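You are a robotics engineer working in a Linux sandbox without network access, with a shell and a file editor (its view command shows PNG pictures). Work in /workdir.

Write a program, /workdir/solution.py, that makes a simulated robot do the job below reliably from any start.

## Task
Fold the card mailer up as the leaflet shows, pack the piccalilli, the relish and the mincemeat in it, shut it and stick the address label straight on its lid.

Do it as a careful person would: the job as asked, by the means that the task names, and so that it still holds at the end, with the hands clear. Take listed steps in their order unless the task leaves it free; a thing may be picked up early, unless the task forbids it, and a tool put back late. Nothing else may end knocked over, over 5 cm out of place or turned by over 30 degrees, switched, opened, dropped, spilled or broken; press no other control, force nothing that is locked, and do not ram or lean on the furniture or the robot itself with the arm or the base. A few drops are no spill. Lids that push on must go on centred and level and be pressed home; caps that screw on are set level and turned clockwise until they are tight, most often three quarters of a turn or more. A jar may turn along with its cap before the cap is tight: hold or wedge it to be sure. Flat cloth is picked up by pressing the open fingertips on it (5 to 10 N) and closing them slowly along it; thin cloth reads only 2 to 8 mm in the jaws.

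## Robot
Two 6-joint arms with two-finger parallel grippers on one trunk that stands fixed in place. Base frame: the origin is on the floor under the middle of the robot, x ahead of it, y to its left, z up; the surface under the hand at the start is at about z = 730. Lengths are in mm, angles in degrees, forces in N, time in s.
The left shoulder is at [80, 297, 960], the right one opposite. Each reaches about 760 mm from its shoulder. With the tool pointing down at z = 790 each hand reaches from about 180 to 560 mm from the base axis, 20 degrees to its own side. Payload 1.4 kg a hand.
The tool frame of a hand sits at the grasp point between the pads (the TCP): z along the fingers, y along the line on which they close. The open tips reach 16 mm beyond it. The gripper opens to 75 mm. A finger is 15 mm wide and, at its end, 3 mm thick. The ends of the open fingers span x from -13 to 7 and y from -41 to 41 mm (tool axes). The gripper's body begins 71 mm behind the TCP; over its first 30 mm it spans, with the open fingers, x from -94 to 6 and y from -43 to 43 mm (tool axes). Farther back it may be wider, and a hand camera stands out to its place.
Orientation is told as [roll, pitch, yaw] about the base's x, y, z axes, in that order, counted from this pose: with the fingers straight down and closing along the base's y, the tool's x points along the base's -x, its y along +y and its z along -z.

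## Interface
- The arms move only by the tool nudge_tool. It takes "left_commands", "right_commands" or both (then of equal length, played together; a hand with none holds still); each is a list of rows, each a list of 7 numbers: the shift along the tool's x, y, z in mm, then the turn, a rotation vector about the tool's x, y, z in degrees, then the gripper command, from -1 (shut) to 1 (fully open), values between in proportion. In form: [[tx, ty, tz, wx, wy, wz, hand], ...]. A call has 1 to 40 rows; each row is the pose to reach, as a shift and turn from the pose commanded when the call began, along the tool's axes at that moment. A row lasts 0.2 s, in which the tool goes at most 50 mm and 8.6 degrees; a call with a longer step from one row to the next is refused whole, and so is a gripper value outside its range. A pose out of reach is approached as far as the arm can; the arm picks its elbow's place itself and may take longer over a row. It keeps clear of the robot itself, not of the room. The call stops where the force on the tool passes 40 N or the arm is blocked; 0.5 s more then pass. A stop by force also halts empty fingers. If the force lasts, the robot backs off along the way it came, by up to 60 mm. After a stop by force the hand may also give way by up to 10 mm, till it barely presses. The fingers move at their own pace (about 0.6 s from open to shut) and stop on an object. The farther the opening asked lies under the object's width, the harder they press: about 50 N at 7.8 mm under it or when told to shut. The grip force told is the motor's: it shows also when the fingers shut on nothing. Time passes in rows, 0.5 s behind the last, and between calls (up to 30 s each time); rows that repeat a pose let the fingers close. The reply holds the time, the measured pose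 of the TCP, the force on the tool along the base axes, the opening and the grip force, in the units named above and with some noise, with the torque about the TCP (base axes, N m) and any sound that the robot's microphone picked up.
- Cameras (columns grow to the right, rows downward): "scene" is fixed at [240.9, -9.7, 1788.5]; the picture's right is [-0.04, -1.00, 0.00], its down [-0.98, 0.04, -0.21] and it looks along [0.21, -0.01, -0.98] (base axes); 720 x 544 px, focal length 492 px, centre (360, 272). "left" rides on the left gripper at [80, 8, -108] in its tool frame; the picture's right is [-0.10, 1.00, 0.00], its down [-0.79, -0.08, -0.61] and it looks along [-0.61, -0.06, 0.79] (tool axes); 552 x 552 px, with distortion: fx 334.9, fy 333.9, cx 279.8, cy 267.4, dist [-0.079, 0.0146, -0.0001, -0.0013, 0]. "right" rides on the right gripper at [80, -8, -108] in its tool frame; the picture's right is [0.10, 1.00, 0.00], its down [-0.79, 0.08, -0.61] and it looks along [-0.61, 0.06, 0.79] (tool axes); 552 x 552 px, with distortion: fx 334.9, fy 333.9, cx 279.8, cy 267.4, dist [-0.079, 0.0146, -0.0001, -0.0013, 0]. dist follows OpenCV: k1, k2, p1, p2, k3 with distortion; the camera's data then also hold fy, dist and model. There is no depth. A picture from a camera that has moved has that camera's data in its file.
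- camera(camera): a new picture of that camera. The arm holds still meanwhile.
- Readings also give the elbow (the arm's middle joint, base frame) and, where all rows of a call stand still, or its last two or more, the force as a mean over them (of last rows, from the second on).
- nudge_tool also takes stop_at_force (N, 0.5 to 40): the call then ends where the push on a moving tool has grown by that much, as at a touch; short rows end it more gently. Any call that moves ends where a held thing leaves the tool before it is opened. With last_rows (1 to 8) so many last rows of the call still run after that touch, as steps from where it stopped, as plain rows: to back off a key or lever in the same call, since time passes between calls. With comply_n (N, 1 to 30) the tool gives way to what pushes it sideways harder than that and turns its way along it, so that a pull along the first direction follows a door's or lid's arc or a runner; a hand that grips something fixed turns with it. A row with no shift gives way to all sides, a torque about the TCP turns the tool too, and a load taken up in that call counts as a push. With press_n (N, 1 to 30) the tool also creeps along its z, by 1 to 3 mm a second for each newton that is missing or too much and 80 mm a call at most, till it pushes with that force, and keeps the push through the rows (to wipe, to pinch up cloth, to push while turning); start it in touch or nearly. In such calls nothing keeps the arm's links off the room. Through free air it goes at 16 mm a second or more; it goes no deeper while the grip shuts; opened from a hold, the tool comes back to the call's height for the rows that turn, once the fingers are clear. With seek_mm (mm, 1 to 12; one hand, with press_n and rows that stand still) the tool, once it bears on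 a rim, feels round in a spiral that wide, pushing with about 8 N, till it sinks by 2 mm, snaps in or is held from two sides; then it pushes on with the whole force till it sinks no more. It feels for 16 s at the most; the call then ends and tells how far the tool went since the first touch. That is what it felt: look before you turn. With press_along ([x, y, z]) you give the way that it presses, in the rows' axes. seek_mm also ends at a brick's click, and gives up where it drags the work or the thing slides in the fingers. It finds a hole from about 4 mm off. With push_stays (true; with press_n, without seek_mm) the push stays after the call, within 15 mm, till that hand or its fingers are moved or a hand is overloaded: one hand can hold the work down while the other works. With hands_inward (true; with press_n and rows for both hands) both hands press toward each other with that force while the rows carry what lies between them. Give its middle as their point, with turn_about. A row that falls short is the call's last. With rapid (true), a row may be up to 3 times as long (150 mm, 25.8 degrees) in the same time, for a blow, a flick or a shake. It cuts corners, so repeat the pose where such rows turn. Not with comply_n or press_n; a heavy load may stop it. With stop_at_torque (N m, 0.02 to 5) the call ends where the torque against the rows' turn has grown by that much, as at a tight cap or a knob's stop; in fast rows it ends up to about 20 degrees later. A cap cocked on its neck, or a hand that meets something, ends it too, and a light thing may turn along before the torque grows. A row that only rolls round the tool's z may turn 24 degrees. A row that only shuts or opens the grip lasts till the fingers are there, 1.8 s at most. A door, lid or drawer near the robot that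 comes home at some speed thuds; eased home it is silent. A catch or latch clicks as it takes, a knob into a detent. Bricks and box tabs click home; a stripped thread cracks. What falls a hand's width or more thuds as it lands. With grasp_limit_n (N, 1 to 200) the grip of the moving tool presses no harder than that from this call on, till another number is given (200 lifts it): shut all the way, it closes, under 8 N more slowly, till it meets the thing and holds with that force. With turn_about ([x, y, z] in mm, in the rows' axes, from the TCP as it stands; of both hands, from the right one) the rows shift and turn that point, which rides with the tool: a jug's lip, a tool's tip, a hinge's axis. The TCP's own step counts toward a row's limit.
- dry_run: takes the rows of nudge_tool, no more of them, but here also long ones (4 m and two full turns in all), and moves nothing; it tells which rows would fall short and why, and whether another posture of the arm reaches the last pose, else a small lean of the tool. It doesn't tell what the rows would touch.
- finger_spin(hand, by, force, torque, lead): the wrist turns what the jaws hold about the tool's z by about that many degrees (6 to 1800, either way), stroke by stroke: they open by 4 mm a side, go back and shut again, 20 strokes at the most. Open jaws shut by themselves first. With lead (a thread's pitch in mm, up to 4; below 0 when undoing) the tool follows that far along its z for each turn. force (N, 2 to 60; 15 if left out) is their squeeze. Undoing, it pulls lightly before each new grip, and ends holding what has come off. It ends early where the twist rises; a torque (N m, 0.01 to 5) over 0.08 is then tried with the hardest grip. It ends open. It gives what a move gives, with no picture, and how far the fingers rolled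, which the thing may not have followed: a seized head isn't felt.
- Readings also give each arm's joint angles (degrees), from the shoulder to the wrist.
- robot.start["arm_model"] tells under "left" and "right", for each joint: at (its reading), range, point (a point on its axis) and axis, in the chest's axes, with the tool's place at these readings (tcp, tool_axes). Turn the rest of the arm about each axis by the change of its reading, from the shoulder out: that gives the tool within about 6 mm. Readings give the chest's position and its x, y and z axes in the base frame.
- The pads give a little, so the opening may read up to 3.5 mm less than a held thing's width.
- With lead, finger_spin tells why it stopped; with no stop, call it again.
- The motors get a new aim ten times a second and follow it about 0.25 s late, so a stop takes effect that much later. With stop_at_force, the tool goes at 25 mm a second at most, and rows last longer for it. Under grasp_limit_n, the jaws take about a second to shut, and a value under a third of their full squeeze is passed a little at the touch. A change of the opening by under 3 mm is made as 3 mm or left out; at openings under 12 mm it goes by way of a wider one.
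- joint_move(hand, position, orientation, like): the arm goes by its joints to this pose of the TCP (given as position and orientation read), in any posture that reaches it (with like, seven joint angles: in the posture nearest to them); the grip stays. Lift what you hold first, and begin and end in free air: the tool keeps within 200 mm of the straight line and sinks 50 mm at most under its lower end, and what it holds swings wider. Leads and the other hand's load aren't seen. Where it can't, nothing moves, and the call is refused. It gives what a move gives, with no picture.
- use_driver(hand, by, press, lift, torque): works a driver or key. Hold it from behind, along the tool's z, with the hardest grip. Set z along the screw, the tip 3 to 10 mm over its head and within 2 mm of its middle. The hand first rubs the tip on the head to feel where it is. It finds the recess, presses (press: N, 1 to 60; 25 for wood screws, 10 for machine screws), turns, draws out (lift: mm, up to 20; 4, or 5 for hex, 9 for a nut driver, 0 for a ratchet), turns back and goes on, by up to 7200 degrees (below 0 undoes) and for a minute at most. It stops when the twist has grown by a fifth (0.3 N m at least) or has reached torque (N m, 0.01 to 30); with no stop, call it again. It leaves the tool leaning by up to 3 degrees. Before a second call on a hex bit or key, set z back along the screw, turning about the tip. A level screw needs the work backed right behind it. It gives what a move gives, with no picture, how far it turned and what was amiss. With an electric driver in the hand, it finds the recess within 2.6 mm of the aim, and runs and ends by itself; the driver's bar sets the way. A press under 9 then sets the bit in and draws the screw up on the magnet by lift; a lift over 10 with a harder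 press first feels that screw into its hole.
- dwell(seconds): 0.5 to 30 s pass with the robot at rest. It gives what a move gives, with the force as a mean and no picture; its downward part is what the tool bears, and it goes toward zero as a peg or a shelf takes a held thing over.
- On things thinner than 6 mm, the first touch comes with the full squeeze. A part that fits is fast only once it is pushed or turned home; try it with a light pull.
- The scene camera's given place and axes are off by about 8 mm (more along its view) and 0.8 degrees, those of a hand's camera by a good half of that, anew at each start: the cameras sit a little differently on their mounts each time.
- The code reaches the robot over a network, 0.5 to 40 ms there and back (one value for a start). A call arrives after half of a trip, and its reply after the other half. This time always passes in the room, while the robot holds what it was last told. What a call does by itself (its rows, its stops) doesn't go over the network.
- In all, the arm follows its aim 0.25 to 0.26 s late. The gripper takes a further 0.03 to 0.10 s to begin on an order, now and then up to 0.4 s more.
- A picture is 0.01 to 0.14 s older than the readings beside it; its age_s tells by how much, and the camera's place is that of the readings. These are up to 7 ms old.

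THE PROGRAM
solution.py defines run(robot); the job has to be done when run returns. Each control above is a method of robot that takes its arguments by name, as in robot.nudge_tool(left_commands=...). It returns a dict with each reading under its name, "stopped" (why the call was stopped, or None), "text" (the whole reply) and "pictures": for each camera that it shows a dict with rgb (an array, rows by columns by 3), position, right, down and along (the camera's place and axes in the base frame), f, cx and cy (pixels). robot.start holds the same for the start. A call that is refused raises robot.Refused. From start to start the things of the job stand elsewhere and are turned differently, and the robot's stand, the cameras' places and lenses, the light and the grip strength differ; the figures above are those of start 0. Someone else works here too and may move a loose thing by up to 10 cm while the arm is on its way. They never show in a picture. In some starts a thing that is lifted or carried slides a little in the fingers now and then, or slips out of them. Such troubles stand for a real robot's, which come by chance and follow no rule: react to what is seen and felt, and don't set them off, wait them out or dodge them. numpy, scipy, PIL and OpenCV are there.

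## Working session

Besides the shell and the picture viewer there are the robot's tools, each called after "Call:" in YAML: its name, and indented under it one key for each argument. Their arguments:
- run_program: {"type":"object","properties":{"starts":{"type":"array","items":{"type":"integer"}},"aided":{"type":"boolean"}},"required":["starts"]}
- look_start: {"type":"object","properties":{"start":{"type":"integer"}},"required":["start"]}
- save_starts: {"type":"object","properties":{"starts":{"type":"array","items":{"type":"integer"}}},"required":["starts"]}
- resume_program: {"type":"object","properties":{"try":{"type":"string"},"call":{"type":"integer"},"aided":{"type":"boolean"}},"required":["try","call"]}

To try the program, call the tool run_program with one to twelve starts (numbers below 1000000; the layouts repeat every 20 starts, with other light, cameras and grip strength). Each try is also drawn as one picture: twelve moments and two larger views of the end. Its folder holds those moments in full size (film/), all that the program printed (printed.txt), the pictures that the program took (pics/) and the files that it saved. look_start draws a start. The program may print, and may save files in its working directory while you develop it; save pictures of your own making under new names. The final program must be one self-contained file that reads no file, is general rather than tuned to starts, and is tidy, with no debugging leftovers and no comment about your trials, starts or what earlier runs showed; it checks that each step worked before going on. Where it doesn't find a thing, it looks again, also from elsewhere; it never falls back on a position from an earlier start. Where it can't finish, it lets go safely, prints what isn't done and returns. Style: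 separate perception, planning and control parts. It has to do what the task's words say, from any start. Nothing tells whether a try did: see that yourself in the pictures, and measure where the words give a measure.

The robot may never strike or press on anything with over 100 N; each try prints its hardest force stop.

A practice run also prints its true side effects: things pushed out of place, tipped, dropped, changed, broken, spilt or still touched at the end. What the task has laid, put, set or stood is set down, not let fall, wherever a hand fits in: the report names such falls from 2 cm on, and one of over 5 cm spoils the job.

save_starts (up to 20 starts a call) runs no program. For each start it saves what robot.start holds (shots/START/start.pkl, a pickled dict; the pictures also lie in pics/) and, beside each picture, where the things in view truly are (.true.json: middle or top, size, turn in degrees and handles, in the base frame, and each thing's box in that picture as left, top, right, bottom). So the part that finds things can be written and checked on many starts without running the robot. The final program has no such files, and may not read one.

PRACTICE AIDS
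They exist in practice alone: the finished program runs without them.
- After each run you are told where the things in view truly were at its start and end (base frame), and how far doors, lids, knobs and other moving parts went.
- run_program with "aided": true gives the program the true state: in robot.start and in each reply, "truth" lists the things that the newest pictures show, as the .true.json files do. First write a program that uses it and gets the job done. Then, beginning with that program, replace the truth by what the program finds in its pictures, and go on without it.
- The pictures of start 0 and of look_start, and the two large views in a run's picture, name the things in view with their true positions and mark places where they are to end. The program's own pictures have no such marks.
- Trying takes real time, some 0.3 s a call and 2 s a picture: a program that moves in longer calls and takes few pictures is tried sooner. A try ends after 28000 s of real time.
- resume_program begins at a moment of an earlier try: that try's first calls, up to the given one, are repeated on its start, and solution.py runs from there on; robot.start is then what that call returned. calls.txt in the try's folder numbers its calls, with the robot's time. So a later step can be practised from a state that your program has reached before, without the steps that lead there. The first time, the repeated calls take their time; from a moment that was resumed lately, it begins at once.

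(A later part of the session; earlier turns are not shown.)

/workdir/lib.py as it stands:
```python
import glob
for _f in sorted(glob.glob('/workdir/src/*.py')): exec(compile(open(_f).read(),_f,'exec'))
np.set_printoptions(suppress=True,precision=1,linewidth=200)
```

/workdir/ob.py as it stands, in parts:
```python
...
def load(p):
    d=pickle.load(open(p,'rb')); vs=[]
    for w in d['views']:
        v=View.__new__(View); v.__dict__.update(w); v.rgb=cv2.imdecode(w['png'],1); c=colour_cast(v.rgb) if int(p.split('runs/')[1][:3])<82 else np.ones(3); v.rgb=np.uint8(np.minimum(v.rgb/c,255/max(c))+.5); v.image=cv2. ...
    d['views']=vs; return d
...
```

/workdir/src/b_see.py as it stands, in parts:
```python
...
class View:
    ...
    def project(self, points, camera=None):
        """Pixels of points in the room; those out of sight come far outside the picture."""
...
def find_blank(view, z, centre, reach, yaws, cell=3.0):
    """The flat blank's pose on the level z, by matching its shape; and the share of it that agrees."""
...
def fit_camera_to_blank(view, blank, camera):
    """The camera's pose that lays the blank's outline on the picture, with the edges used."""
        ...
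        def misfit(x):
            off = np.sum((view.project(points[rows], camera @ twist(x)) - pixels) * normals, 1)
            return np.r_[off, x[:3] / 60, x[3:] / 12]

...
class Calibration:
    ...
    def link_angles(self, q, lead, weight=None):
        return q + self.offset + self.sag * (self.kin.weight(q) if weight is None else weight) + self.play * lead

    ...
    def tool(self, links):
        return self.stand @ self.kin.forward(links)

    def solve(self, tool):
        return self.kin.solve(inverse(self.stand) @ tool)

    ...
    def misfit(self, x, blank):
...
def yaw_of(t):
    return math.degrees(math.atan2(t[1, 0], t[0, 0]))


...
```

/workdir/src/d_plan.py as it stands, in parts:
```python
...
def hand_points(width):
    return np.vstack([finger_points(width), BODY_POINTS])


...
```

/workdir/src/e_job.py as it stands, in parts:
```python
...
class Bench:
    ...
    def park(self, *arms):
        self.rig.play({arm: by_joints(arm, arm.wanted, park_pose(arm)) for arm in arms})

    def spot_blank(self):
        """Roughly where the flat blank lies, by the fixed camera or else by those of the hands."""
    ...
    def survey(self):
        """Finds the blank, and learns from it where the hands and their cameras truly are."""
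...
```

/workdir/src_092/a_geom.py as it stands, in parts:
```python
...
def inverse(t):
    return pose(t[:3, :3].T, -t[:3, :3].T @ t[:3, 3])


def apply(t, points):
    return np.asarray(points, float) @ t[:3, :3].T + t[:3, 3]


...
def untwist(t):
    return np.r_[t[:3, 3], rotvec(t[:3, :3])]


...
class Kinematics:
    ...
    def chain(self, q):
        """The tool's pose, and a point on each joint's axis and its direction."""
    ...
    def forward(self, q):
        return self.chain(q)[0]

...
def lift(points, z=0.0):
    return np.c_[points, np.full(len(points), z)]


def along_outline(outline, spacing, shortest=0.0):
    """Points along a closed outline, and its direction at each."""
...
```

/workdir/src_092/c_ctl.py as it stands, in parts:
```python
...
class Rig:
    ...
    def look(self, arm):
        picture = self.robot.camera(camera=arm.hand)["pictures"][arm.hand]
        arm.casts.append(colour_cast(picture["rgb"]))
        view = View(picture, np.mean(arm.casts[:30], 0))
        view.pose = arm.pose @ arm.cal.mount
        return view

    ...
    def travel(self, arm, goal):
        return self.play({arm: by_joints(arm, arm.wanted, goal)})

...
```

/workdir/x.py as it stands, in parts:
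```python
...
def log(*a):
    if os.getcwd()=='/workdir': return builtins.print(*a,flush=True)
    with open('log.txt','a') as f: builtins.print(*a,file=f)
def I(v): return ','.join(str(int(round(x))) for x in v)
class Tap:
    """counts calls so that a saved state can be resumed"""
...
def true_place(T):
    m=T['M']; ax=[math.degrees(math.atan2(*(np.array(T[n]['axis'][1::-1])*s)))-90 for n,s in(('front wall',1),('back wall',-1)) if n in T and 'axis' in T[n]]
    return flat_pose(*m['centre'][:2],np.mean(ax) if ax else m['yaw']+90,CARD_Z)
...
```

```bash
cd /workdir && cat > t.py <<'E'
from x import *
np.set_printoptions(linewidth=200,suppress=True,precision=2)
job,blank,got=pickle.load(open('runs/099_start315/survey.pkl','rb'))
cs=[job.left.cal,job.right.cal]
for left,view,q,lead in got:
    c=cs[not left]; print(q.round(0),untwist(inverse(c.kin.forward(q)@c.given_mount)@view.given))
for c in cs: print(c.kin.links,c.kin.shoulder,c.kin.centre,c.kin.base,c.kin.zero,c.kin.at,c.given_mount[:3,3])
E
OMP_NUM_THREADS=1 python t.py
```

```text
[38. 38. 81. 54. 91.  3.] [ 0.17  0.07 -0.07 -0.07  0.01  0.07]
[16. 39. 83. 55. 58. 68.] [ 0.32 -0.16 -0.1  -0.01 -0.02 -0.05]
[ 6. 63. 51. 78. 46.  3.] [ 0.08 -0.02  0.15  0.05 -0.05  0.05]
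[  34.   58.   49.   78.   74. -105.] [ 0.06 -0.31 -0.01  0.    0.02  0.02]
[ 58.  49.  69.  62. 107. -84.] [ 0.02 -0.15 -0.09 -0.04  0.11  0.04]
[ 69.  73.  38.  81. 131. -60.] [0.11 0.09 0.   0.02 0.14 0.04]
[ 63.  51.  69.  73. 127.  37.] [ 0.28 -0.12 -0.35 -0.07 -0.03 -0.05]
[ 48.  22. 105.  37. 112. 101.] [ 0.4  -0.04  0.04  0.04 -0.05 -0.06]
[ 47. -13. 154.  -1.  99. 100.] [ 0.13 -0.02 -0.11  0.06 -0.    0.04]
[  7.  19. 127.  17.  47.  56.] [ 0.13 -0.12  0.27  0.08 -0.    0.06]
[  20.   20.  104.   45.   66. -108.] [ 0.1   0.01 -0.03 -0.02  0.01  0.06]
[ 44.   1. 143.   1.  90. -97.] [ 0.47 -0.13  0.25 -0.04  0.05  0.04]
[ 69.  30. 108.  33. 127. -70.] [ 0.22 -0.02 -0.16 -0.05  0.08 -0.07]
[36. 66. 32. 81. 88. 85.] [ 0.32  0.01 -0.14  0.03 -0.04 -0.05]
[41. 40. 80. 52. 85.  5.] [ 0.28  0.27 -0.2   0.02 -0.01  0.01]
[ 55.  27.  94.  52. 111.  91.] [ 0.65 -0.06 -0.02 -0.11 -0.04 -0.02]
[ 47.  16. 129.  -0. 104. 105.] [ 0.54  0.02 -0.09 -0.12  0.05 -0.03]
[ 21.  24. 106.  33.  69.  80.] [ 0.43 -0.2  -0.15 -0.13  0.05 -0.01]
[  7.  14. 147.  -9.  49.  78.] [ 0.25  0.18  0.03 -0.11  0.16  0.06]
[ 28.  14. 122.  25.  70. -82.] [-0.1   0.4   0.05  0.06  0.04  0.02]
[ 53.  17. 116.  16.  99. -31.] [ 0.21  0.29 -0.07  0.1   0.03 -0.  ]
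[ 69.  38.  97.  32. 129. -52.] [ 0.4   0.11 -0.39  0.08  0.09  0.03]
[ 64.  63.  41.  81. 122. -81.] [ 0.28 -0.03  0.03  0.03  0.11  0.05]
[43. 70. 25. 83. 91. 19.] [ 0.04  0.29 -0.19  0.03  0.02  0.03]
[ 50.  54.  50.  77. 112. 113.] [ 0.61  0.09 -0.36 -0.06 -0.01  0.02]
[ 9. 59. 68. 68. 50. 56.] [ 0.41  0.2  -0.01 -0.05  0.11  0.09]
[  35.   55.   49.   77.   71. -110.] [0.02 0.19 0.05 0.02 0.08 0.02]
[ 55.  -8. 150.  -0. 105. -78.] [0.67 0.1  0.27 0.09 0.04 0.06]
[np.float64(263.9914203427513), np.float64(252.24125852547516), np.float64(73.98234707538037)] [ 19.94 960.1 ] [ -43.95   -0.   -166.31] [ 60.06 299.99 919.2 ] [44.21 85.85 78.43 -7.16  0.61 43.8 ] [-44.22   4.14  92.2   83.4   90.62 -43.8 ] [  79.43    9.29 -108.63]
[np.float64(263.989886245231), np.float64(252.29911318040578), np.float64(74.00322923749391)] [ 19.96 960.1 ] [ -43.95   -0.02 -166.3 ] [  59.94 -300.01  919.2 ] [-22.12  83.15  89.85   6.26  -0.62 -21.43] [-22.1    6.86 103.59  69.98  90.62 -21.41] [  79.64   -8.61 -107.81]
```

```bash
cd /workdir && cat > t.py <<'E'
from x import *
np.set_printoptions(linewidth=220,suppress=True,precision=2)
cs,b=pickle.load(open('v/cs315.pkl','rb'))
def jac(c,q):
    t,p,a=c.kin.chain(q); return t,np.cross(a,t[:3,3]-p).T/1000,a.T
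def model(c,x,q,lead,weight,kind):
    c.set(x[:30]); e=x[30:]
    L=c.link_angles(q,lead,weight); t,Jv,Jw=jac(c,q); lam=.05*np.exp(e[-1]); w=.3*np.exp(e[-2])
    if kind in('world','tool','joint'):
        r=3*e[:3] if kind=='world' else t[:3,:3]@(3*e[:3]) if kind=='tool' else Jw[:,3:]@(3*e[:3])
        J=np.vstack([Jv,w*Jw]); return c.tool(L+J.T@np.linalg.solve(J@J.T+lam**2*np.eye(6),np.r_[0,0,0,w*r]))
    if kind=='arm':
        d=np.r_[0,0,0,3*e[:3]]; J=Jv[:,:3]; d[:3]=-J.T@np.linalg.solve(J@J.T+lam**2*np.eye(3),Jv@d); return c.tool(L+d)
    if kind=='null':
        d=4*e[:6]; J=Jv; d=d-J.T@np.linalg.solve(J@J.T+lam**2*np.eye(3),Jv@d); return c.tool(L+d)
for c in cs[::-1]:
  x0=c.PRIOR.copy()
  for kind,k in (('world',5),('tool',5),('joint',5),('arm',5),('null',8)):
    def f(x):
        parts=[s@untwist(seen@inverse(b)@model(c,x,q,l,w,kind)@c.mount) for q,l,w,seen,s in c.sightings]
        view,pixels=c.ends
        parts.append((view.project(np.array(c.FINGER_ENDS), c.mount) - pixels).ravel() / 0.25)
        return np.concatenate(parts+[(x[:30]-c.PRIOR)/c.SPREAD,x[30:]/1.5])
    r=least_squares(f,np.r_[x0,np.zeros(k)],max_nfev=30)
    n=len(c.sightings)
    print(kind,round(2*r.cost),np.abs(r.fun[:6*n]).reshape(-1,6).max(1).round(0),r.x[30:],r.x[:3],r.x[6:12])
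E
OMP_NUM_THREADS=1 python t.py
```

```text
world 1581 [ 9.  5.  7.  4.  4.  5.  8. 17.  9.  7. 11.  7.] [ 0.54 -0.97  0.11  2.6   0.02] [ 8.28 -5.65 -5.06] [ 1.79 -3.25  1.19 -5.78 -0.44  2.94]
tool 1615 [11.  7.  5.  4.  4.  5.  5. 17.  7.  5. 12.  8.] [-0.04 -0.66  0.13  2.23 -0.18] [ 8.62 -0.62 -5.67] [ 2.   -2.01  2.51 -8.48 -0.3   2.27]
joint 1618 [10.  6.  8.  5.  5.  5.  9. 18. 10.  5. 10.  8.] [-1.54 -0.1  -0.19  2.25  0.28] [ 8.24 -5.44 -5.05] [ 1.86  0.72 -0.36 -3.97 -0.02  3.47]
arm 1834 [11. 10.  5.  3.  3.  6.  7. 21.  8.  6. 10.  7.] [ 0.35 -1.48  0.42  0.    3.12] [ 8.12 -5.38 -5.1 ] [  2.    -2.31   3.25 -10.11   3.83   1.74]
null 1485 [10.  6.  4.  4.  6.  5.  6. 21.  6.  4.  5.  6.] [ 1.23 -0.34 -0.53  1.2  -0.16  1.06 -0.    2.62] [ 8.36 -5.2  -5.34] [ -1.18  -1.31   4.85 -13.2    0.2   -1.4 ]
world 399 [2. 2. 5. 2. 1. 2. 3. 5. 2. 1. 2. 2. 3. 8.] [ 0.31  0.22 -0.21  1.57  2.01] [-0.72 -2.07  3.96] [-1.67  0.59 -0.68  1.75  1.69 -0.08]
tool 424 [4. 2. 3. 1. 2. 3. 2. 5. 1. 3. 2. 2. 2. 8.] [-0.29  0.26  0.11 -0.02 -0.21] [ 1.6  -4.14  4.35] [-1.36 -0.45 -0.26  2.46  1.92  0.48]
joint 424 [2. 1. 5. 1. 1. 2. 3. 5. 1. 2. 3. 2. 2. 8.] [ 0.31 -0.25 -0.12  1.56  1.27] [-0.85 -2.09  3.97] [-1.31 -0.67 -0.23  1.65  2.45  0.01]
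arm 432 [3. 2. 5. 2. 2. 2. 2. 6. 1. 3. 2. 2. 3. 7.] [-0.09 -1.15 -0.48  0.    2.91] [-0.72 -2.25  4.38] [-1.25 -0.29 -0.34  2.76  5.1   1.05]
null 460 [2. 2. 4. 2. 1. 2. 3. 5. 1. 4. 2. 2. 2. 9.] [-0.07 -0.16 -0.09  0.18  0.    0.04  0.   -0.92] [-0.64 -2.21  4.26] [-1.34 -0.54 -0.43  2.55  1.97 -0.48]
```

```bash
cd /workdir && cat > t2.py <<'E'
from x import *
np.set_printoptions(linewidth=220,suppress=True,precision=1)
out={}
for d in sorted(glob.glob('runs/0[789]*_start*')):
    fs=sorted(glob.glob(d+'/at*.pkl'),key=lambda f:int(f.split('/at')[-1][:-4]))
    s=d.split('start')[-1]
    if not fs or s in out or 'agreeing' not in open(d+'/log.txt').read() and 'sightings' not in open(d+'/log.txt').read(): continue
    try: job,n=pickle.load(open(fs[0],'rb'))
    except Exception as e: continue
    cs=[job.left.cal,job.right.cal]; b=job.mailer.place
    out[s]=(cs,b)
    for c in cs:
        n=len(c.sightings); m=c.misfit(c.x,b)[:6*n]
        print(s,n,round((m**2).sum()),round(np.abs(m).max()),c.x[6:12],end=' | ')
    print()
out['315']=pickle.load(open('v/cs315.pkl','rb'))
pickle.dump(out,open('v/cals.pkl','wb'))
E
OMP_NUM_THREADS=1 python t2.py
```

```text
Traceback (most recent call last):
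  File "/workdir/t2.py", line 5, in <module>
    fs=sorted(glob.glob(d+'/at*.pkl'),key=lambda f:int(f.split('/at')[-1][:-4]))
  File "/workdir/t2.py", line 5, in <lambda>
    fs=sorted(glob.glob(d+'/at*.pkl'),key=lambda f:int(f.split('/at')[-1][:-4]))
                                                   ~~~^^^^^^^^^^^^^^^^^^^^^^^^^
ValueError: invalid literal for int() with base 10: ''
```

```bash
cd /workdir && sed -i "s#'/at\*.pkl'#'/at[0-9]*.pkl'#" t2.py && OMP_NUM_THREADS=1 python t2.py
```

```text
10 14 31 2 [ 0.7  0.4 -0.3 -0.6  1.6  1. ] | 10 14 76 2 [-0.4  1.   0.3 -1.2 -1.4 -5.6] | 
12 14 77 3 [ 0.3 -1.   0.2 -0.8  0.6  1.4] | 12 13 81 5 [-1.  -0.2  0.3 -0.4 -2.9 -1.2] | 
16 14 108 7 [ 1.9 -0.2 -0.2 -2.8 -0.5  0.6] | 16 13 116 3 [-1.9  0.4  1.   3.5  1.  -2.2] | 
7 14 81 3 [ 0.8  0.4  0.2 -0.7  0.1  0.3] | 7 14 149 6 [-0.7  0.1  0.1  2.6 -0.5 -1.2] | 
1 14 71 3 [-0.6 -0.5  0.2  0.9  0.6  1.2] | 1 14 62 2 [ 1.2  0.2  0.4 -2.3  1.4 -1.8] | 
3 14 116 4 [-1.8  0.1  0.6  0.3 -2.9  0.6] | 3 14 65 3 [ 0.7 -0.6 -0.1 -1.7 -0.7 -0.6] | 
20 13 125 4 [-0.3  0.1 -0.2 -0.4 -0.7 -2.2] | 20 14 80 3 [-0.1  0.4 -0.2 -1.1 -1.2  2.9] | 
21 14 74 3 [-0.5  0.   0.3  0.5  0.6  1.1] | 21 14 89 4 [ 1.1  0.3  0.4 -2.4  1.3 -1.9] | 
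24 14 93 4 [-0.1 -0.5 -0.1 -0.5 -1.3  1.8] | 24 14 53 2 [-0.2  0.2  0.  -0.3  0.4 -1.2] | 
30 14 73 2 [ 0.5  0.  -0.2 -0.5  1.6  0.9] | 30 14 100 4 [-0.1  1.1  0.2 -1.2 -1.4 -5.8] | 
34 14 4352 36 [ 1.3 -0.6  0.6 -4.3 -0.1  2. ] | 34 13 81 3 [-2.3  0.3  0.2  0.8 -2.9  1.9] | 
36 14 225 11 [ 2.1  0.  -0.2 -2.8 -0.4  0.8] | 36 13 135 4 [-2.1  0.4  1.   3.6  1.  -2.1] | 
37 12 113 6 [ 1.6 -0.3  0.5 -3.1  1.3  2.2] | 37 14 998 27 [-0.9 -0.2  0.2  2.7  1.2 -1.5] | 
60 14 92 3 [-0.3  0.2 -0.2 -0.4 -0.7 -2.2] | 60 14 74 3 [-0.1  0.1 -0.1 -1.1 -1.2  3.1] | 
61 14 84 6 [-0.4 -0.3 -0.1  1.1  0.5  1.1] | 61 14 47 2 [ 1.   0.1  0.4 -2.3  1.3 -1.9] | 
64 14 96 4 [ 0.1 -0.3 -0.3 -0.6 -1.3  2.1] | 64 14 100 3 [-0.3  0.1  0.4 -0.6  0.4 -1.2] | 
65 14 68 3 [ 0.3 -0.4 -0.3  1.2  2.5  2.6] | 65 14 72 3 [-0.2  0.2  0.  -0.5 -2.  -0.5] | 
69 14 107 3 [-1.   0.1 -0.2  1.9 -2.6 -0.3] | 69 14 95 3 [-0.1  1.   0.1 -0.1 -1.6 -4.7] | 
70 13 39 2 [ 0.7 -0.3 -0.3 -0.5  1.5  0.8] | 70 13 49 2 [-0.5  1.   0.2 -1.3 -1.4 -5.6] | 
72 14 57 4 [ 0.4 -0.9  0.3 -0.9  0.6  1.4] | 72 13 74 3 [-1.   0.2  0.5 -0.6 -2.9 -1.1] | 
74 14 5017 26 [ 1.4 -0.7  0.5 -4.2 -0.1  2.1] | 74 14 99 4 [-2.2  0.7  0.4  0.5 -2.9  2.1] | 
76 14 65 3 [ 1.8 -0.2 -0.1 -2.7 -0.4  0.6] | 76 12 151 5 [-1.8  0.5  0.6  3.9  1.  -2.3] | 
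77 13 70 3 [ 1.8 -0.3  0.4 -2.9  1.3  2.1] | 77 14 786 17 [-1.1 -0.5 -0.4  3.2  1.3 -1.2] | 
78 14 405 15 [ 0.2  0.2  0.1 -3.3  1.6 -4.6] | 78 14 171 5 [-0.3 -0.   0.1 -4.2 -2.4 -3.6] | 
79 14 4985 42 [-0.9  0.1 -0.4  4.7  1.4  2.3] | 79 14 71 3 [ 0.6  0.7  0.6 -1.3 -1.5  3.4] | 
304 14 78 3 [-0.  -0.4 -0.  -0.6 -1.4  1.8] | 304 14 57 2 [-0.2  0.1  0.4 -0.6  0.4 -1.1] | 
305 14 91 3 [ 0.2 -0.5 -0.2  1.3  2.4  2.5] | 305 14 118 4 [-0.2  0.4 -0.1 -0.5 -2.  -0.5] | 
306 14 81 3 [-0.1 -0.  -0.2 -0.  -2.2  0.8] | 306 14 102 3 [-0.7  0.3 -0.2  1.9 -1.  -0.5] | 
307 14 63 3 [ 0.8  0.5 -0.1 -0.6  0.   0.2] | 307 14 364 11 [-1.   0.2 -0.1  2.7 -0.6 -1.4] | 
308 14 937 25 [-2.  -0.4 -0.   2.9 -0.3  0.5] | 308 12 132 5 [ 2.4 -0.3  0.3 -5.1  0.1 -5.6] | 
309 14 90 3 [-1.3 -0.1  0.2  1.7 -2.6 -0.4] | 309 14 95 4 [ 0.3  0.8  0.  -0.2 -1.6 -4.5] | 
310 14 67 3 [ 0.7  0.1  0.  -0.6  1.6  0.8] | 310 14 81 3 [-0.5  0.8  0.3 -1.2 -1.4 -5.7] | 
311 14 129 5 [-1.7 -0.2  0.1  0.9 -0.7  1.9] | 311 13 478 17 [ 1.6 -0.8  0.6 -5.   0.6 -2.4] | 
312 14 96 5 [ 0.4 -1.   0.2 -0.9  0.5  1.3] | 312 13 138 5 [-1.1 -0.2  0.4 -0.5 -3.  -1.2] | 
313 14 1297 19 [-1.3 -0.2 -0.1  5.  -1.5 -1.4] | 313 14 80 3 [ 1.   0.3  0.5 -0.6  0.5 -3.3] | 
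314 13 5951 37 [ 1.3 -0.7  0.6 -4.1 -0.2  2. ] | 314 14 112 3 [-2.3  0.7  0.3  0.6 -2.8  2. ] | 
```

```bash
cd /workdir && cat > t.py <<'E'
from x import *
np.set_printoptions(linewidth=220,suppress=True,precision=1)
out=pickle.load(open('v/cals.pkl','rb'))
for s,k in (('79',0),('74',0),('313',0),('37',1)):
  cs,b=out[s]; c=cs[k]; print(s,c.x)
  for q,l,w,seen,sc in sorted(c.sightings,key=lambda t:t[0][2]):
    cam=b@inverse(seen)
    tool=inverse(c.stand)@cam@inverse(c.mount); read=c.kin.forward(q); mod=c.kin.forward(c.link_angles(q,l,w))
    print(q.round(0),(c.kin.solve(tool)-c.link_angles(q,l,w)).round(1),'d',I(tool[:3,3]-read[:3,3]),round(np.linalg.norm(tool[:3,3]-read[:3,3])),'model',I(mod[:3,3]-read[:3,3]),round(np.linalg.norm(mod[:3,3]-read[:3,3])),'rot',round(np.linalg.norm(untwist(inverse(read)@tool)[3:]),1),round(np.linalg.norm(untwist(inverse(mod)@tool)[3:]),1))
  print()
E
OMP_NUM_THREADS=1 python t.py
```

```text
79 [-3.2  3.   6.4 -0.4  0.4 -0.5 -0.9  0.1 -0.4  4.7  1.4  2.3  0.1  0.1  0.   0.6  0.5  0.5 -0.2 -0.1  0.1  0.   0.  -0.   2.1  2.  -0.2 -0.1 -1.2 -0.2]
[ 54.  69.  25.  77.  94. 101.] [ 1.1 -3.5  7.2 -3.6 -0.2  0.9] d -12,21,-16 29 model -1,24,-15 29 rot 6.8 0.3
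[48. 68. 27. 76. 77. -7.] [ 1.2 -3.9  8.  -4.2 -0.3  1. ] d -21,18,-10 30 model -9,22,-9 25 rot 7.3 0.4
[29. 75. 34. 73. 43. 60.] [ 1.2 -5.3 10.9 -6.4 -0.3  1.4] d -21,9,-12 26 model -6,14,-12 19 rot 8.3 0.3
[ 69.  66.  34.  82. 113. -76.] [-0.1  1.3 -2.5  1.   0.1  0.1] d 4,23,-5 24 model 2,24,-5 25 rot 5.9 0.4
[  45.   60.   42.   74.   68. -109.] [ 0.2 -0.7  1.3 -0.7  0.1  0.2] d -11,24,-14 30 model -9,24,-14 29 rot 7.6 0.1
[55. 48. 65. 50. 93. 14.] [-0.  -0.  -0.1  0.  -0.  -0. ] d -5,22,-9 25 model -5,23,-10 25 rot 6.6 0.1
[ 64.  49.  65.  54.  96. -93.] [-0.1  0.1 -0.2 -0.  -0.1 -0.1] d 1,27,-13 30 model -1,27,-13 30 rot 6.8 0.2
[  37.   37.   86.   42.   63. -112.] [ 0.1 -0.1 -0.   0.   0.4  0.1] d -10,22,-14 28 model -11,22,-15 28 rot 7.6 0.4
[ 62.  31.  88.  48. 102. 107.] [ 0.1  0.2  0.1 -0.4  0.1  0. ] d 2,22,-14 26 model 2,23,-12 26 rot 6.4 0.1
[ 72.  43.  93.  19. 124. -89.] [-0.2 -0.1  0.3 -0.3 -0.2 -0.2] d 4,25,-14 29 model 3,24,-13 28 rot 5.8 0.1
[30. 37. 99. 27. 46. 82.] [ 0.1 -0.7  0.6 -0.5  0.3  0.2] d -6,12,-12 18 model -6,12,-14 19 rot 7.8 0.6
[ 58.  29. 101.  22.  95. -29.] [-0.1 -0.1  0.1 -0.3  0.1 -0.2] d -5,24,-13 28 model -6,24,-13 28 rot 6.6 0.3
[ 56.  16. 128.  -2. 102. 104.] [ 0.  -0.  -0.   0.1  0.2  0.1] d -2,20,-18 27 model -2,19,-18 26 rot 6.5 0.2
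[ 55.  10. 135.  -5.  93. -85.] [ 0.   0.  -0.1  0.2 -0.  -0. ] d -5,22,-18 28 model -5,22,-17 28 rot 6.8 0.1

74 [-3.6  0.1  3.6 -0.1 -0.  -0.1  1.4 -0.7  0.5 -4.2 -0.1  2.1  0.1  0.1  0.1  0.5  0.7  0.5 -0.1 -0.1 -0.1 -0.1 -0.  -0.1 -3.4  2.4  4.7 -0.2 -0.8 -0.1]
[ 52.  70.  19.  84.  89. -98.] [ 0.9  4.5 -8.1  3.9 -0.4 -0.6] d -7,-31,-6 33 model -3,-20,-3 20 rot 3.0 1.6
[39. 70. 29. 87. 76. 88.] [  0.9   6.2 -11.8   5.9  -0.1  -0.5] d -2,-26,-11 28 model 2,-18,-8 19 rot 2.5 1.5
[ 68.  65.  30.  83. 115.  73.] [ 0.1 -1.1  2.2 -1.1  0.   0.1] d -8,-19,-7 22 model -7,-20,-6 22 rot 4.0 0.1
[19. 73. 31. 86. 42. 14.] [  1.3   6.8 -12.5   6.1  -0.1  -0.4] d 2,-24,-13 27 model 3,-13,-8 16 rot 2.2 1.5
[ 70.  57.  52.  77. 124. -54.] [-0.2 -0.   0.1 -0.1 -0.1  0.1] d -7,-14,-10 19 model -8,-16,-9 20 rot 4.4 0.3
[51. 52. 62. 58. 87.  9.] [-0.1 -0.2  0.3 -0.2  0.  -0. ] d -3,-17,-4 18 model -3,-18,-4 19 rot 3.0 0.1
[16. 53. 79. 48. 41. 55.] [-0.  -0.4  0.6 -0.3  0.1  0.1] d 0,-12,-4 13 model 1,-13,-5 14 rot 1.8 0.1
[ 62.  35.  82.  60. 111. 110.] [ 0.   0.  -0.1  0.1 -0.1 -0.1] d -5,-19,-2 19 model -4,-19,-3 19 rot 3.9 0.1
[  32.   35.   91.   44.   63. -114.] [-0. -0.  0. -0.  0.  0.] d 2,-15,-1 15 model 1,-15,-1 15 rot 2.2 0.1
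[ 70.  35.  93.  31. 119. -69.] [-0.3  0.1 -0.1  0.1 -0.1  0. ] d -7,-13,-2 15 model -9,-14,-1 17 rot 4.3 0.3
[ 47.  22. 105.  31.  92.  14.] [ 0.  0. -0.  0. -0.  0.] d -2,-17,0 18 model -2,-17,0 17 rot 3.3 0.0
[ 26.  27. 119.   7.  56.  88.] [-0.  -0.   0.   0.   0.1 -0. ] d -1,-12,4 12 model -1,-12,4 13 rot 2.2 0.1
[ 57.   6. 139.   1.  98.  96.] [-0.2  0.2 -0.1  0.  -0.1 -0. ] d -2,-13,7 15 model -3,-13,8 15 rot 3.7 0.1
[ 51.   7. 139.  -2.  93. -87.] [-0.2  0.1 -0.3  0.3 -0.2 -0.1] d -1,-12,5 13 model -3,-12,5 14 rot 3.5 0.2

313 [-1.8 -4.7 -9.9 -0.3 -0.1 -0.1 -1.3 -0.2 -0.1  5.  -1.5 -1.4  0.1  0.1  0.   0.2  0.5  0.5 -0.2 -0.1  0.   0.1 -0.1 -0.1  3.7 -0.  -3.   0.1 -0.8 -0.1]
[ 64.  66.  32.  84. 119. -65.] [-0.1 -0.1  0.2 -0.3  0.  -0.1] d 0,22,-3 22 model -2,22,-3 22 rot 6.3 0.1
[28. 66. 38. 79. 67. 86.] [ 0.6 -3.7  7.5 -3.9 -0.1  0.7] d -21,15,1 26 model -12,15,2 19 rot 5.2 0.1
[  33.   58.   40.   81.   67. -113.] [ 0.4 -2.3  4.6 -2.5 -0.1  0.5] d -20,15,-3 26 model -15,16,-2 22 rot 5.1 0.1
[ 62.  56.  41.  81. 106. 100.] [-0.  -0.2  0.4 -0.4 -0.  -0.1] d -7,23,-5 25 model -7,23,-5 25 rot 6.2 0.1
[13. 61. 58. 71. 42. 13.] [ 0.2 -1.9  3.6 -2.2  0.   0.3] d -17,9,5 19 model -11,9,5 15 rot 4.6 0.2
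[47. 44. 71. 57. 91.  4.] [-0.1 -0.  -0.   0.  -0.  -0.1] d -11,21,0 23 model -12,20,0 23 rot 5.6 0.0
[  35.   36.   88.   45.   68. -106.] [-0.   0.1 -0.2  0.2  0.1 -0. ] d -14,16,-5 22 model -15,16,-5 22 rot 5.0 0.1
[29. 30. 89. 49. 73. 88.] [ 0.2  0.2 -0.3  0.1  0.2  0.2] d -15,13,-5 20 model -15,14,-4 21 rot 5.3 0.2
[ 55.  25.  99.  39. 112. 100.] [-0.   0.   0.1 -0.2  0.  -0. ] d -9,23,-9 26 model -9,23,-8 26 rot 6.1 0.0
[ 68.  32. 111.  14. 125. -85.] [-0.1 -0.2  0.3 -0.2 -0.3 -0.4] d 0,20,-12 23 model 0,19,-12 23 rot 6.6 0.3
[ 45.  13. 116.  24.  92.  17.] [-0.1 -0.1  0.1 -0.2 -0.2 -0.1] d -12,20,-7 25 model -13,20,-7 25 rot 5.6 0.2
[ 18.  22. 123.  16.  48.  59.] [ 0.1 -0.  -0.1  0.1  0.   0.1] d -13,9,-1 16 model -13,9,-2 16 rot 4.7 0.1
[  38.   13.  132.   -1.   76. -106.] [ 0.  -0.1 -0.1  0.2  0.  -0. ] d -12,14,-13 23 model -12,14,-13 23 rot 5.2 0.1
[ 55.  -5. 149.  -3.  99.  99.] [-0.2  0.1  0.  -0.2 -0.3 -0.1] d -9,17,-16 25 model -10,17,-15 25 rot 5.7 0.2

37 [-0.1 -0.5 -2.5 -0.6 -0.1  0.1 -0.9 -0.2  0.2  2.7  1.2 -1.5  0.1  0.1  0.   0.5  0.4  0.5 -0.2 -0.1 -0.1 -0.1 -0.  -0.   5.9  2.7  1.9  0.2 -0.9  0.1]
[ 46.  68.  27.  79.  88. -88.] [-0.1 -4.7  9.9 -4.8 -0.2  0.4] d -6,-26,-10 28 model 0,-19,-7 20 rot 4.2 0.6
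[ 53.  58.  40.  81. 103. 109.] [-0.  -0.7  1.3 -0.8 -0.  -0.1] d -2,-19,-6 20 model -1,-18,-7 19 rot 4.1 0.1
[ 74.  69.  43.  75. 137. -51.] [-0.1 -0.8  1.4 -1.   0.  -0.3] d 8,-15,-1 17 model 7,-14,-2 16 rot 4.8 0.3
[12. 67. 51. 75. 49. 59.] [ 0.1 -0.6  1.  -0.6  0.1  0.2] d -9,-11,-4 15 model -8,-11,-5 14 rot 2.7 0.2
[42. 45. 69. 54. 92. -1.] [ 0.1  0.1 -0.4  0.3  0.   0. ] d -4,-19,-4 19 model -3,-20,-5 21 rot 4.2 0.1
[  29.   38.   71.   69.   74. -101.] [ 0.1  0.  -0.  -0.1  0.1  0.1] d -7,-14,-5 16 model -7,-14,-5 17 rot 3.4 0.2
[ 60.  36.  79.  52. 113. 105.] [-0.1 -0.1  0.2 -0.2 -0.  -0.2] d 2,-21,-8 22 model 2,-20,-8 22 rot 4.4 0.1
[ 51.  27.  92.  50. 101. -78.] [-0.1 -0.   0.1 -0.2 -0.1 -0.1] d 0,-18,-5 19 model -1,-18,-5 19 rot 4.2 0.1
[12. 34. 96. 43. 49. 51.] [ 0.1  0.1 -0.1  0.1  0.1  0.1] d -8,-10,-7 15 model -8,-10,-7 15 rot 3.3 0.2
[ 73.  35. 103.  26. 135. -46.] [-0.1 -0.1  0.2 -0.  -0.1 -0.1] d 4,-16,-2 16 model 3,-15,-2 15 rot 5.1 0.1
[ 30.  20. 113.  27.  70. -82.] [-0.  -0.  -0.1  0.   0.1  0. ] d -7,-15,-8 19 model -7,-15,-8 19 rot 3.7 0.1
[ 50.  18. 117.  18. 103.  97.] [-0.  -0.1  0.1 -0.1 -0.1 -0.2] d -3,-18,-10 21 model -3,-18,-10 21 rot 4.3 0.2
[ 12.  19. 141.  -9.  50.  82.] [ 0.2 -0.2  0.1 -0.2  0.2  0.3] d -7,-8,-10 15 model -7,-9,-10 15 rot 3.3 0.1
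[ 55.  -0. 145.  -2. 104. -79.] [-0.1  0.  -0.2  0.1 -0.2 -0.1] d -1,-16,-8 17 model -2,-16,-8 18 rot 4.5 0.1
```

```bash
cd /workdir && cat > t.py <<'E'
from x import *
job,blank,got=pickle.load(open('runs/099_start315/survey.pkl','rb'))
ims=[]
for i in (13,14,23,24):
    left,view,q,lead=got[i]
    seen, score = find_blank(view, blank[2, 3], blank[:2, 3], 70, np.arange(-10, 10.1, 2.5) + yaw_of(blank))
    cam,points,pixels,normals,mis=fit_camera_to_blank(view, np.eye(4), inverse(seen) @ view.pose)
    im=view.rgb[...,::-1].copy()
    for p in view.project(lift(along_outline(BLANK,4.,0.)[0]),cam): cv2.circle(im,tuple(map(int,p.round())),1,(0,0,255),-1)
    for p in pixels: cv2.circle(im,tuple(map(int,p.round())),1,(255,255,0),-1)
    ims.append(im[:400])
cv2.imwrite('v/m.png',np.vstack([np.hstack(ims[:2]),np.hstack(ims[2:])]))
E
OMP_NUM_THREADS=1 python t.py
```

```text
(no output)
```

View /workdir/v/m.png

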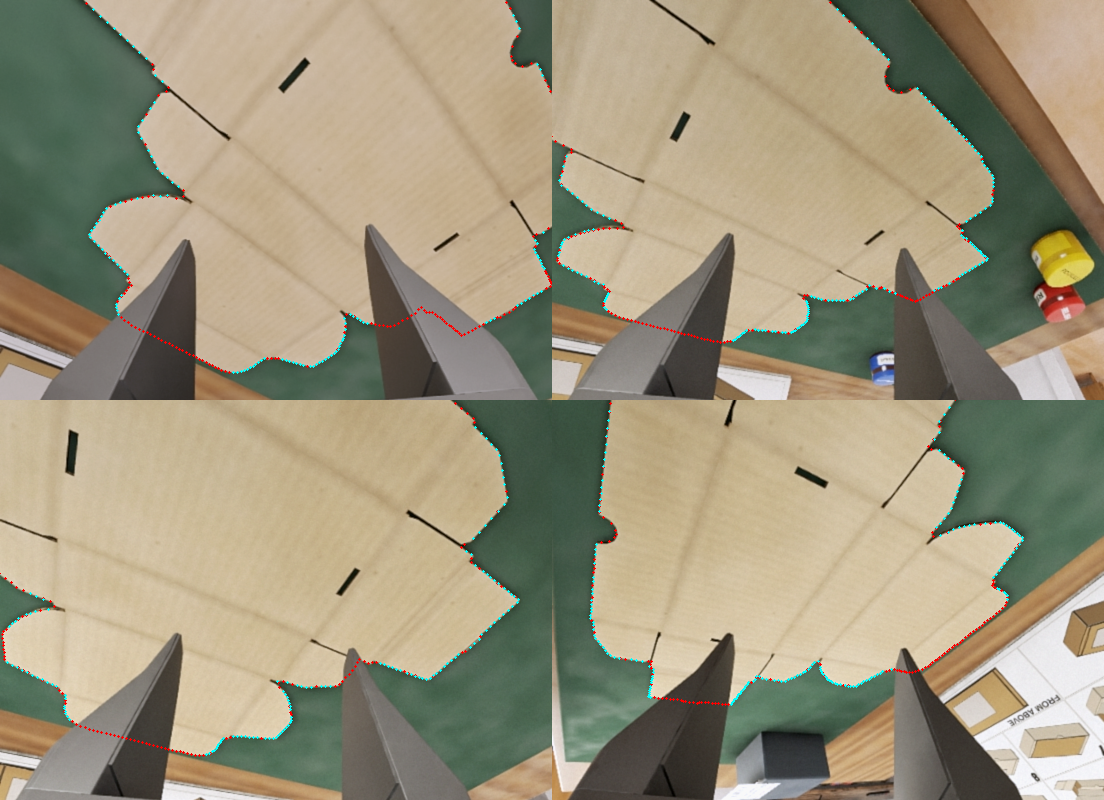

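```bash
cd /workdir && sed -i 's/out\[s\]=(cs,b)/out[s]=(cs,b,inverse(getattr(job,"D",np.eye(4)))@b)/; s/^out\[.315.\]=.*/out["315"]=(*pickle.load(open("v\/cs315.pkl","rb")),flat_pose(401,22,-1,742))/' t2.py && OMP_NUM_THREADS=1 python t2.py >/dev/null; cat > t.py <<'E'
from x import *
np.set_printoptions(linewidth=220,suppress=True,precision=1)
out=pickle.load(open('v/cals.pkl','rb'))
for s,k in (('79',0),('314',0),('313',0),('37',1)):
  cs,b0,b=out[s]; c=cs[k]; print(s,I(b0[:3,3]-b[:3,3]))
  for q,l,w,seen,sc in c.sightings:
    tool=b@inverse(seen)@inverse(c.mount); read=c.kin.forward(q); mod=b@inverse(b0)@c.tool(c.link_angles(q,l,w))
    print(q.round(0),l.round(0),w.round(1)[3:5],'d',I(tool[:3,3]-read[:3,3]),round(np.linalg.norm(tool[:3,3]-read[:3,3])),'res',I(tool[:3,3]-mod[:3,3]),I(tool[:3,3]))
  print()
E
OMP_NUM_THREADS=1 python t.py
```

```text
79 -8,6,0
[55. 48. 65. 50. 93. 14.] [-0.  1. -1. -1.  1.  1.] [ 0.6 -0. ] d 5,18,-10 21 res 0,-1,1 349,-86,848
[48. 68. 27. 76. 77. -7.] [-1.  1. -1.  1. -1. -1.] [0.4 0.1] d -11,14,-10 20 res -12,-3,-2 361,-85,842
[  45.   60.   42.   74.   68. -109.] [-1. -1. -1.  1. -1. -1.] [0.3 0.2] d 0,19,-13 23 res -2,0,0 417,-78,848
[ 64.  49.  65.  54.  96. -93.] [ 0. -1.  1. -1.  1.  1.] [ 0.5 -0.1] d 10,23,-13 28 res 1,0,0 356,-116,848
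[ 69.  66.  34.  82. 113. -76.] [ 1.  1. -1.  1.  1.  1.] [ 0.1 -0.2] d 14,19,-5 24 res 2,-2,0 350,-104,868
[ 72.  43.  93.  19. 124. -89.] [ 1. -1.  1. -1.  1. -1.] [ 0.7 -0.3] d 14,21,-14 29 res 1,1,0 351,-103,837
[ 58.  29. 101.  22.  95. -29.] [-1. -1.  1.  1. -1.  1.] [ 0.8 -0. ] d 7,21,-13 26 res 2,0,0 333,-45,837
[ 55.  10. 135.  -5.  93. -85.] [-1. -1.  1. -1. -1. -1.] [ 1.1 -0. ] d 7,18,-18 27 res 0,0,0 345,15,856
[  37.   37.   86.   42.   63. -112.] [-1.  1. -1.  1. -1. -1.] [0.5 0.3] d 2,16,-12 20 res 0,0,1 434,-15,851
[30. 37. 99. 27. 46. 82.] [-1. -1.  1. -1. -1.  1.] [0.5 0.4] d 5,7,-12 15 res -1,0,2 371,-34,868
[ 62.  31.  88.  48. 102. 107.] [ 1. -1. -1.  1.  1.  1.] [ 0.5 -0.1] d 11,20,-16 28 res 0,-1,-2 287,-99,873
[ 56.  16. 128.  -2. 102. 104.] [-1. -1.  1. -1. -1. -1.] [ 1.  -0.1] d 9,16,-19 27 res 0,0,0 312,-53,843
[ 54.  69.  25.  77.  94. 101.] [ 1.  1. -0.  1. -1. -1.] [ 0.4 -0. ] d -3,17,-16 24 res -11,-3,-1 360,-157,849
[29. 75. 34. 73. 43. 60.] [-0.  1.  1. -1. -1. -1.] [0.1 0.4] d -10,3,-11 15 res -15,-4,-1 412,-70,834

314 0,-5,0
[52. 51. 63. 54. 87. 11.] [-0.  1. -1. -1. -1.  1.] [0.5 0. ] d -8,-10,2 13 res -1,1,0 336,-101,845
[  55.   50.   68.   57.   87. -102.] [ 1. -1.  1.  1. -1. -1.] [0.3 0. ] d -5,-7,2 9 res 0,0,0 367,-101,834
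[  34.   34.   91.   40.   63. -112.] [-0. -1.  1. -1. -1. -1.] [0.5 0.3] d -5,-4,6 9 res 1,0,0 432,0,863
[ 49.  21. 105.  27.  92.  16.] [ 1. -1.  1. -1.  1.  1.] [ 0.8 -0. ] d -7,-9,6 13 res 0,0,0 321,-30,881
[ 28.  26. 119.   2.  56.  90.] [-1.  1. -1.  1. -1. -1.] [0.9 0.3] d -8,-3,10 13 res 0,0,0 367,-16,883
[18. 51. 80. 43. 41. 57.] [-1.  1. -1.  1. -1. -1.] [0.3 0.4] d -8,-2,3 9 res -1,1,0 429,22,856
[20. 73. 30. 82. 41. 16.] [ 0.  1. -1.  1.  1. -1.] [0.  0.4] d -6,-14,-5 16 res -2,-11,-5 444,1,863
[49. 69. 26. 78. 89. 96.] [ 0. -1. -1.  1.  1.  1.] [0.4 0. ] d -9,-18,-2 20 res -6,-7,-4 374,-167,859
[ 65.  35.  82.  56. 111. 112.] [ 1. -1.  1. -1.  1.  1.] [ 0.3 -0.2] d -7,-12,3 14 res 0,0,0 271,-123,885
[ 70.  34.  93.  26. 120. -66.] [ 1.  1.  1. -1.  1. -1.] [ 0.7 -0.3] d -11,-6,3 13 res 1,1,-1 316,-110,892
[ 52.   6. 139.  -5.  94. -85.] [-1. -1.  1. -1. -1. -1.] [ 1.1 -0. ] d -11,-6,10 16 res 1,0,0 330,19,886
[ 77.  63.  39.  79. 125. -24.] [ 1.  1. -1.  1.  1.  1.] [ 0.2 -0.3] d -12,-10,-5 16 res 0,1,-1 262,-139,888
[ 49.  70.  22.  81.  81. -99.] [-1.  1. -1.  1. -1. -1.] [0.3 0.1] d -12,-21,-2 24 res -6,-12,-5 425,-125,855

313 -11,1,0
[47. 44. 71. 57. 91.  4.] [-0.  1. -1. -0.  1. -1.] [ 0.3 -0. ] d 4,19,-2 19 res 1,1,0 365,2,852
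[29. 30. 89. 49. 73. 88.] [-1. -1.  1. -1. -1.  1.] [0.5 0.2] d 0,10,-7 12 res 0,-1,0 402,17,904
[ 18.  22. 123.  16.  48.  59.] [-1. -1.  1. -1. -1. -1.] [0.6 0.4] d 3,7,-4 9 res 0,0,0 348,69,862
[ 45.  13. 116.  24.  92.  17.] [ 1. -1. -1.  1.  1. -1.] [ 0.8 -0. ] d 3,19,-11 22 res 0,0,0 326,48,864
[ 55.  25.  99.  39. 112. 100.] [ 1.  1. -1.  1.  1.  1.] [ 0.6 -0.2] d 5,21,-12 25 res 0,0,-1 336,-33,867
[ 55.  -5. 149.  -3.  99.  99.] [-1. -1.  1. -1. -1. -1.] [ 1.  -0.1] d 6,18,-20 28 res 0,0,-1 255,22,856
[  38.   13.  132.   -1.   76. -106.] [-1.  1. -1.  1. -1. -1.] [1.  0.1] d 4,11,-15 20 res 0,0,0 397,54,840
[  35.   36.   88.   45.   68. -106.] [-1.  1. -1.  1. -1.  1.] [0.4 0.2] d 2,12,-7 14 res 1,0,1 432,22,839
[  33.   58.   40.   81.   67. -113.] [-1.  1. -1.  1. -1. -1.] [0.1 0.2] d -6,11,-5 13 res -6,0,-1 469,8,872
[ 64.  66.  32.  84. 119. -65.] [1. 1. 1. 0. 1. 1.] [ 0.1 -0.3] d 13,20,-6 24 res 1,0,0 388,-70,884
[ 62.  56.  41.  81. 106. 100.] [-1. -1.  1. -1. -1.  1.] [ 0.2 -0.2] d 5,23,-9 25 res 0,0,0 308,-122,884
[28. 66. 38. 79. 67. 86.] [ 0.  1. -1.  1. -1. -1.] [0.1 0.2] d -6,11,-1 13 res -9,0,-1 441,-20,859
[13. 61. 58. 71. 42. 13.] [-1. -1.  1. -1. -1. -1.] [-0.1  0.4] d 0,5,3 6 res -6,0,-1 440,81,858
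[ 68.  32. 111.  14. 125. -85.] [ 1. -1.  1. -1.  1. -1.] [ 0.7 -0.3] d 15,18,-15 28 res 0,0,0 354,-30,839

37 -3,-7,0
[42. 45. 69. 54. 92. -1.] [ 0.  1. -1. -1.  1. -1.] [ 0.5 -0. ] d 5,-9,-2 10 res 0,1,1 410,-1,860
[ 51.  27.  92.  50. 101. -78.] [ 1. -1.  1. -1.  1. -1.] [ 0.4 -0.1] d 8,-9,-3 12 res 0,0,0 388,-31,899
[ 30.  20. 113.  27.  70. -82.] [-1. -1.  1. -1. -1. -1.] [0.6 0.2] d 3,-5,-6 8 res 0,0,0 407,-85,847
[  29.   38.   71.   69.   74. -101.] [-1.  1. -1.  1.  1. -1.] [0.2 0.2] d 3,-3,-2 5 res 0,0,0 455,-78,899
[ 46.  68.  27.  79.  88. -88.] [ 1.  1. -1.  1.  1.  1.] [0.3 0. ] d 1,-15,-7 16 res -6,-7,-3 461,46,848
[ 74.  69.  43.  75. 137. -51.] [ 1. -1.  1. -1.  1.  1.] [-0.  -0.4] d 14,-6,1 15 res 0,-1,1 339,106,864
[ 73.  35. 103.  26. 135. -46.] [-1. -1.  1. -1. -1.  1.] [ 0.5 -0.4] d 11,-8,-1 13 res 0,-1,0 318,33,863
[ 55.  -0. 145.  -2. 104. -79.] [-1. -1.  1. -1. -1. -1.] [ 1.  -0.1] d 8,-7,-7 13 res 1,0,0 332,-77,871
[ 50.  18. 117.  18. 103.  97.] [-1.  1. -1.  1. -1.  1.] [ 0.8 -0.1] d 4,-10,-8 13 res 0,0,0 336,27,854
[ 60.  36.  79.  52. 113. 105.] [ 1.  1. -1.  1.  1.  1.] [ 0.5 -0.2] d 8,-12,-6 16 res 0,-1,0 338,96,885
[ 53.  58.  40.  81. 103. 109.] [-1.  1. -1.  1. -1.  1.] [ 0.2 -0.1] d 4,-10,-4 11 res 0,-1,0 369,101,874
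[12. 67. 51. 75. 49. 59.] [-1.  1.  1. -1. -1. -1.] [-0.1  0.4] d 1,0,-1 2 res -1,0,0 468,-70,837
[12. 34. 96. 43. 49. 51.] [-1. -1.  1. -1.  0. -1.] [0.3 0.4] d 1,0,-5 5 res 0,1,0 409,-86,879
[ 12.  19. 141.  -9.  50.  82.] [-1. -1.  1. -1.  1.  1.] [0.8 0.3] d 3,1,-9 9 res 0,1,0 355,-92,840
```

```bash
cd /workdir && cat > solution.py <<'E'
import sys; sys.path.insert(0,'/workdir')
from x import *
def run(robot):
    job=Job(Tap(robot)); got=[]
    job.park(job.left,job.right); blank=job.spot_blank(); true=true_place(job.rig.robot.seen)
    a=job.right if '315' in os.getcwd() or abs(true[0,3]-401)+abs(true[1,3]-22)<2 else job.left
    for q1,q5,q6 in ((46,80,-7),(30,45,60)):
      for e in ((110,90,75,62,52,44,37,30,24,18) if q1>40 else (18,24,30,37,44,52,62,75,90,110)):
        q2=81.5-e/2+(e/100)**2*2; q=vec(q1,q2,e,76-(e-27)*.62,q5,q6)
        job.rig.travel(a,a.cal.tool(q))
        got.append((job.rig.look(a),a.q,a.lead,a.lag,job.rig.reply[a.hand+'_joint angles'],job.rig.reply[a.hand+'_elbow'],a.force))
    job.rig.robot=None; job.rig.reply=None
    pickle.dump((a,blank,true,got),open('survey.pkl','wb'))
E
cat > t.py <<'E'
from x import *
job,blank,got=pickle.load(open('runs/099_start315/survey.pkl','rb'))
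for a in (job.left,job.right):
  for q1,q5,q6 in ((46,80,-7),(30,45,60)):
    print([round(apply(a.cal.tool(vec(q1,81.5-e/2+(e/100)**2*2,e,76-(e-27)*.62,q5,q6)),hand_points(75))[:,2].min()) for e in (110,90,75,62,52,44,37,30,24,18)])
E
python t.py
```

```text
[782, 799, 810, 818, 823, 826, 829, 830, 831, 831]
[844, 861, 873, 881, 887, 890, 893, 894, 895, 896]
[782, 799, 810, 818, 823, 826, 829, 830, 831, 831]
[844, 861, 873, 881, 887, 890, 893, 894, 895, 896]
```

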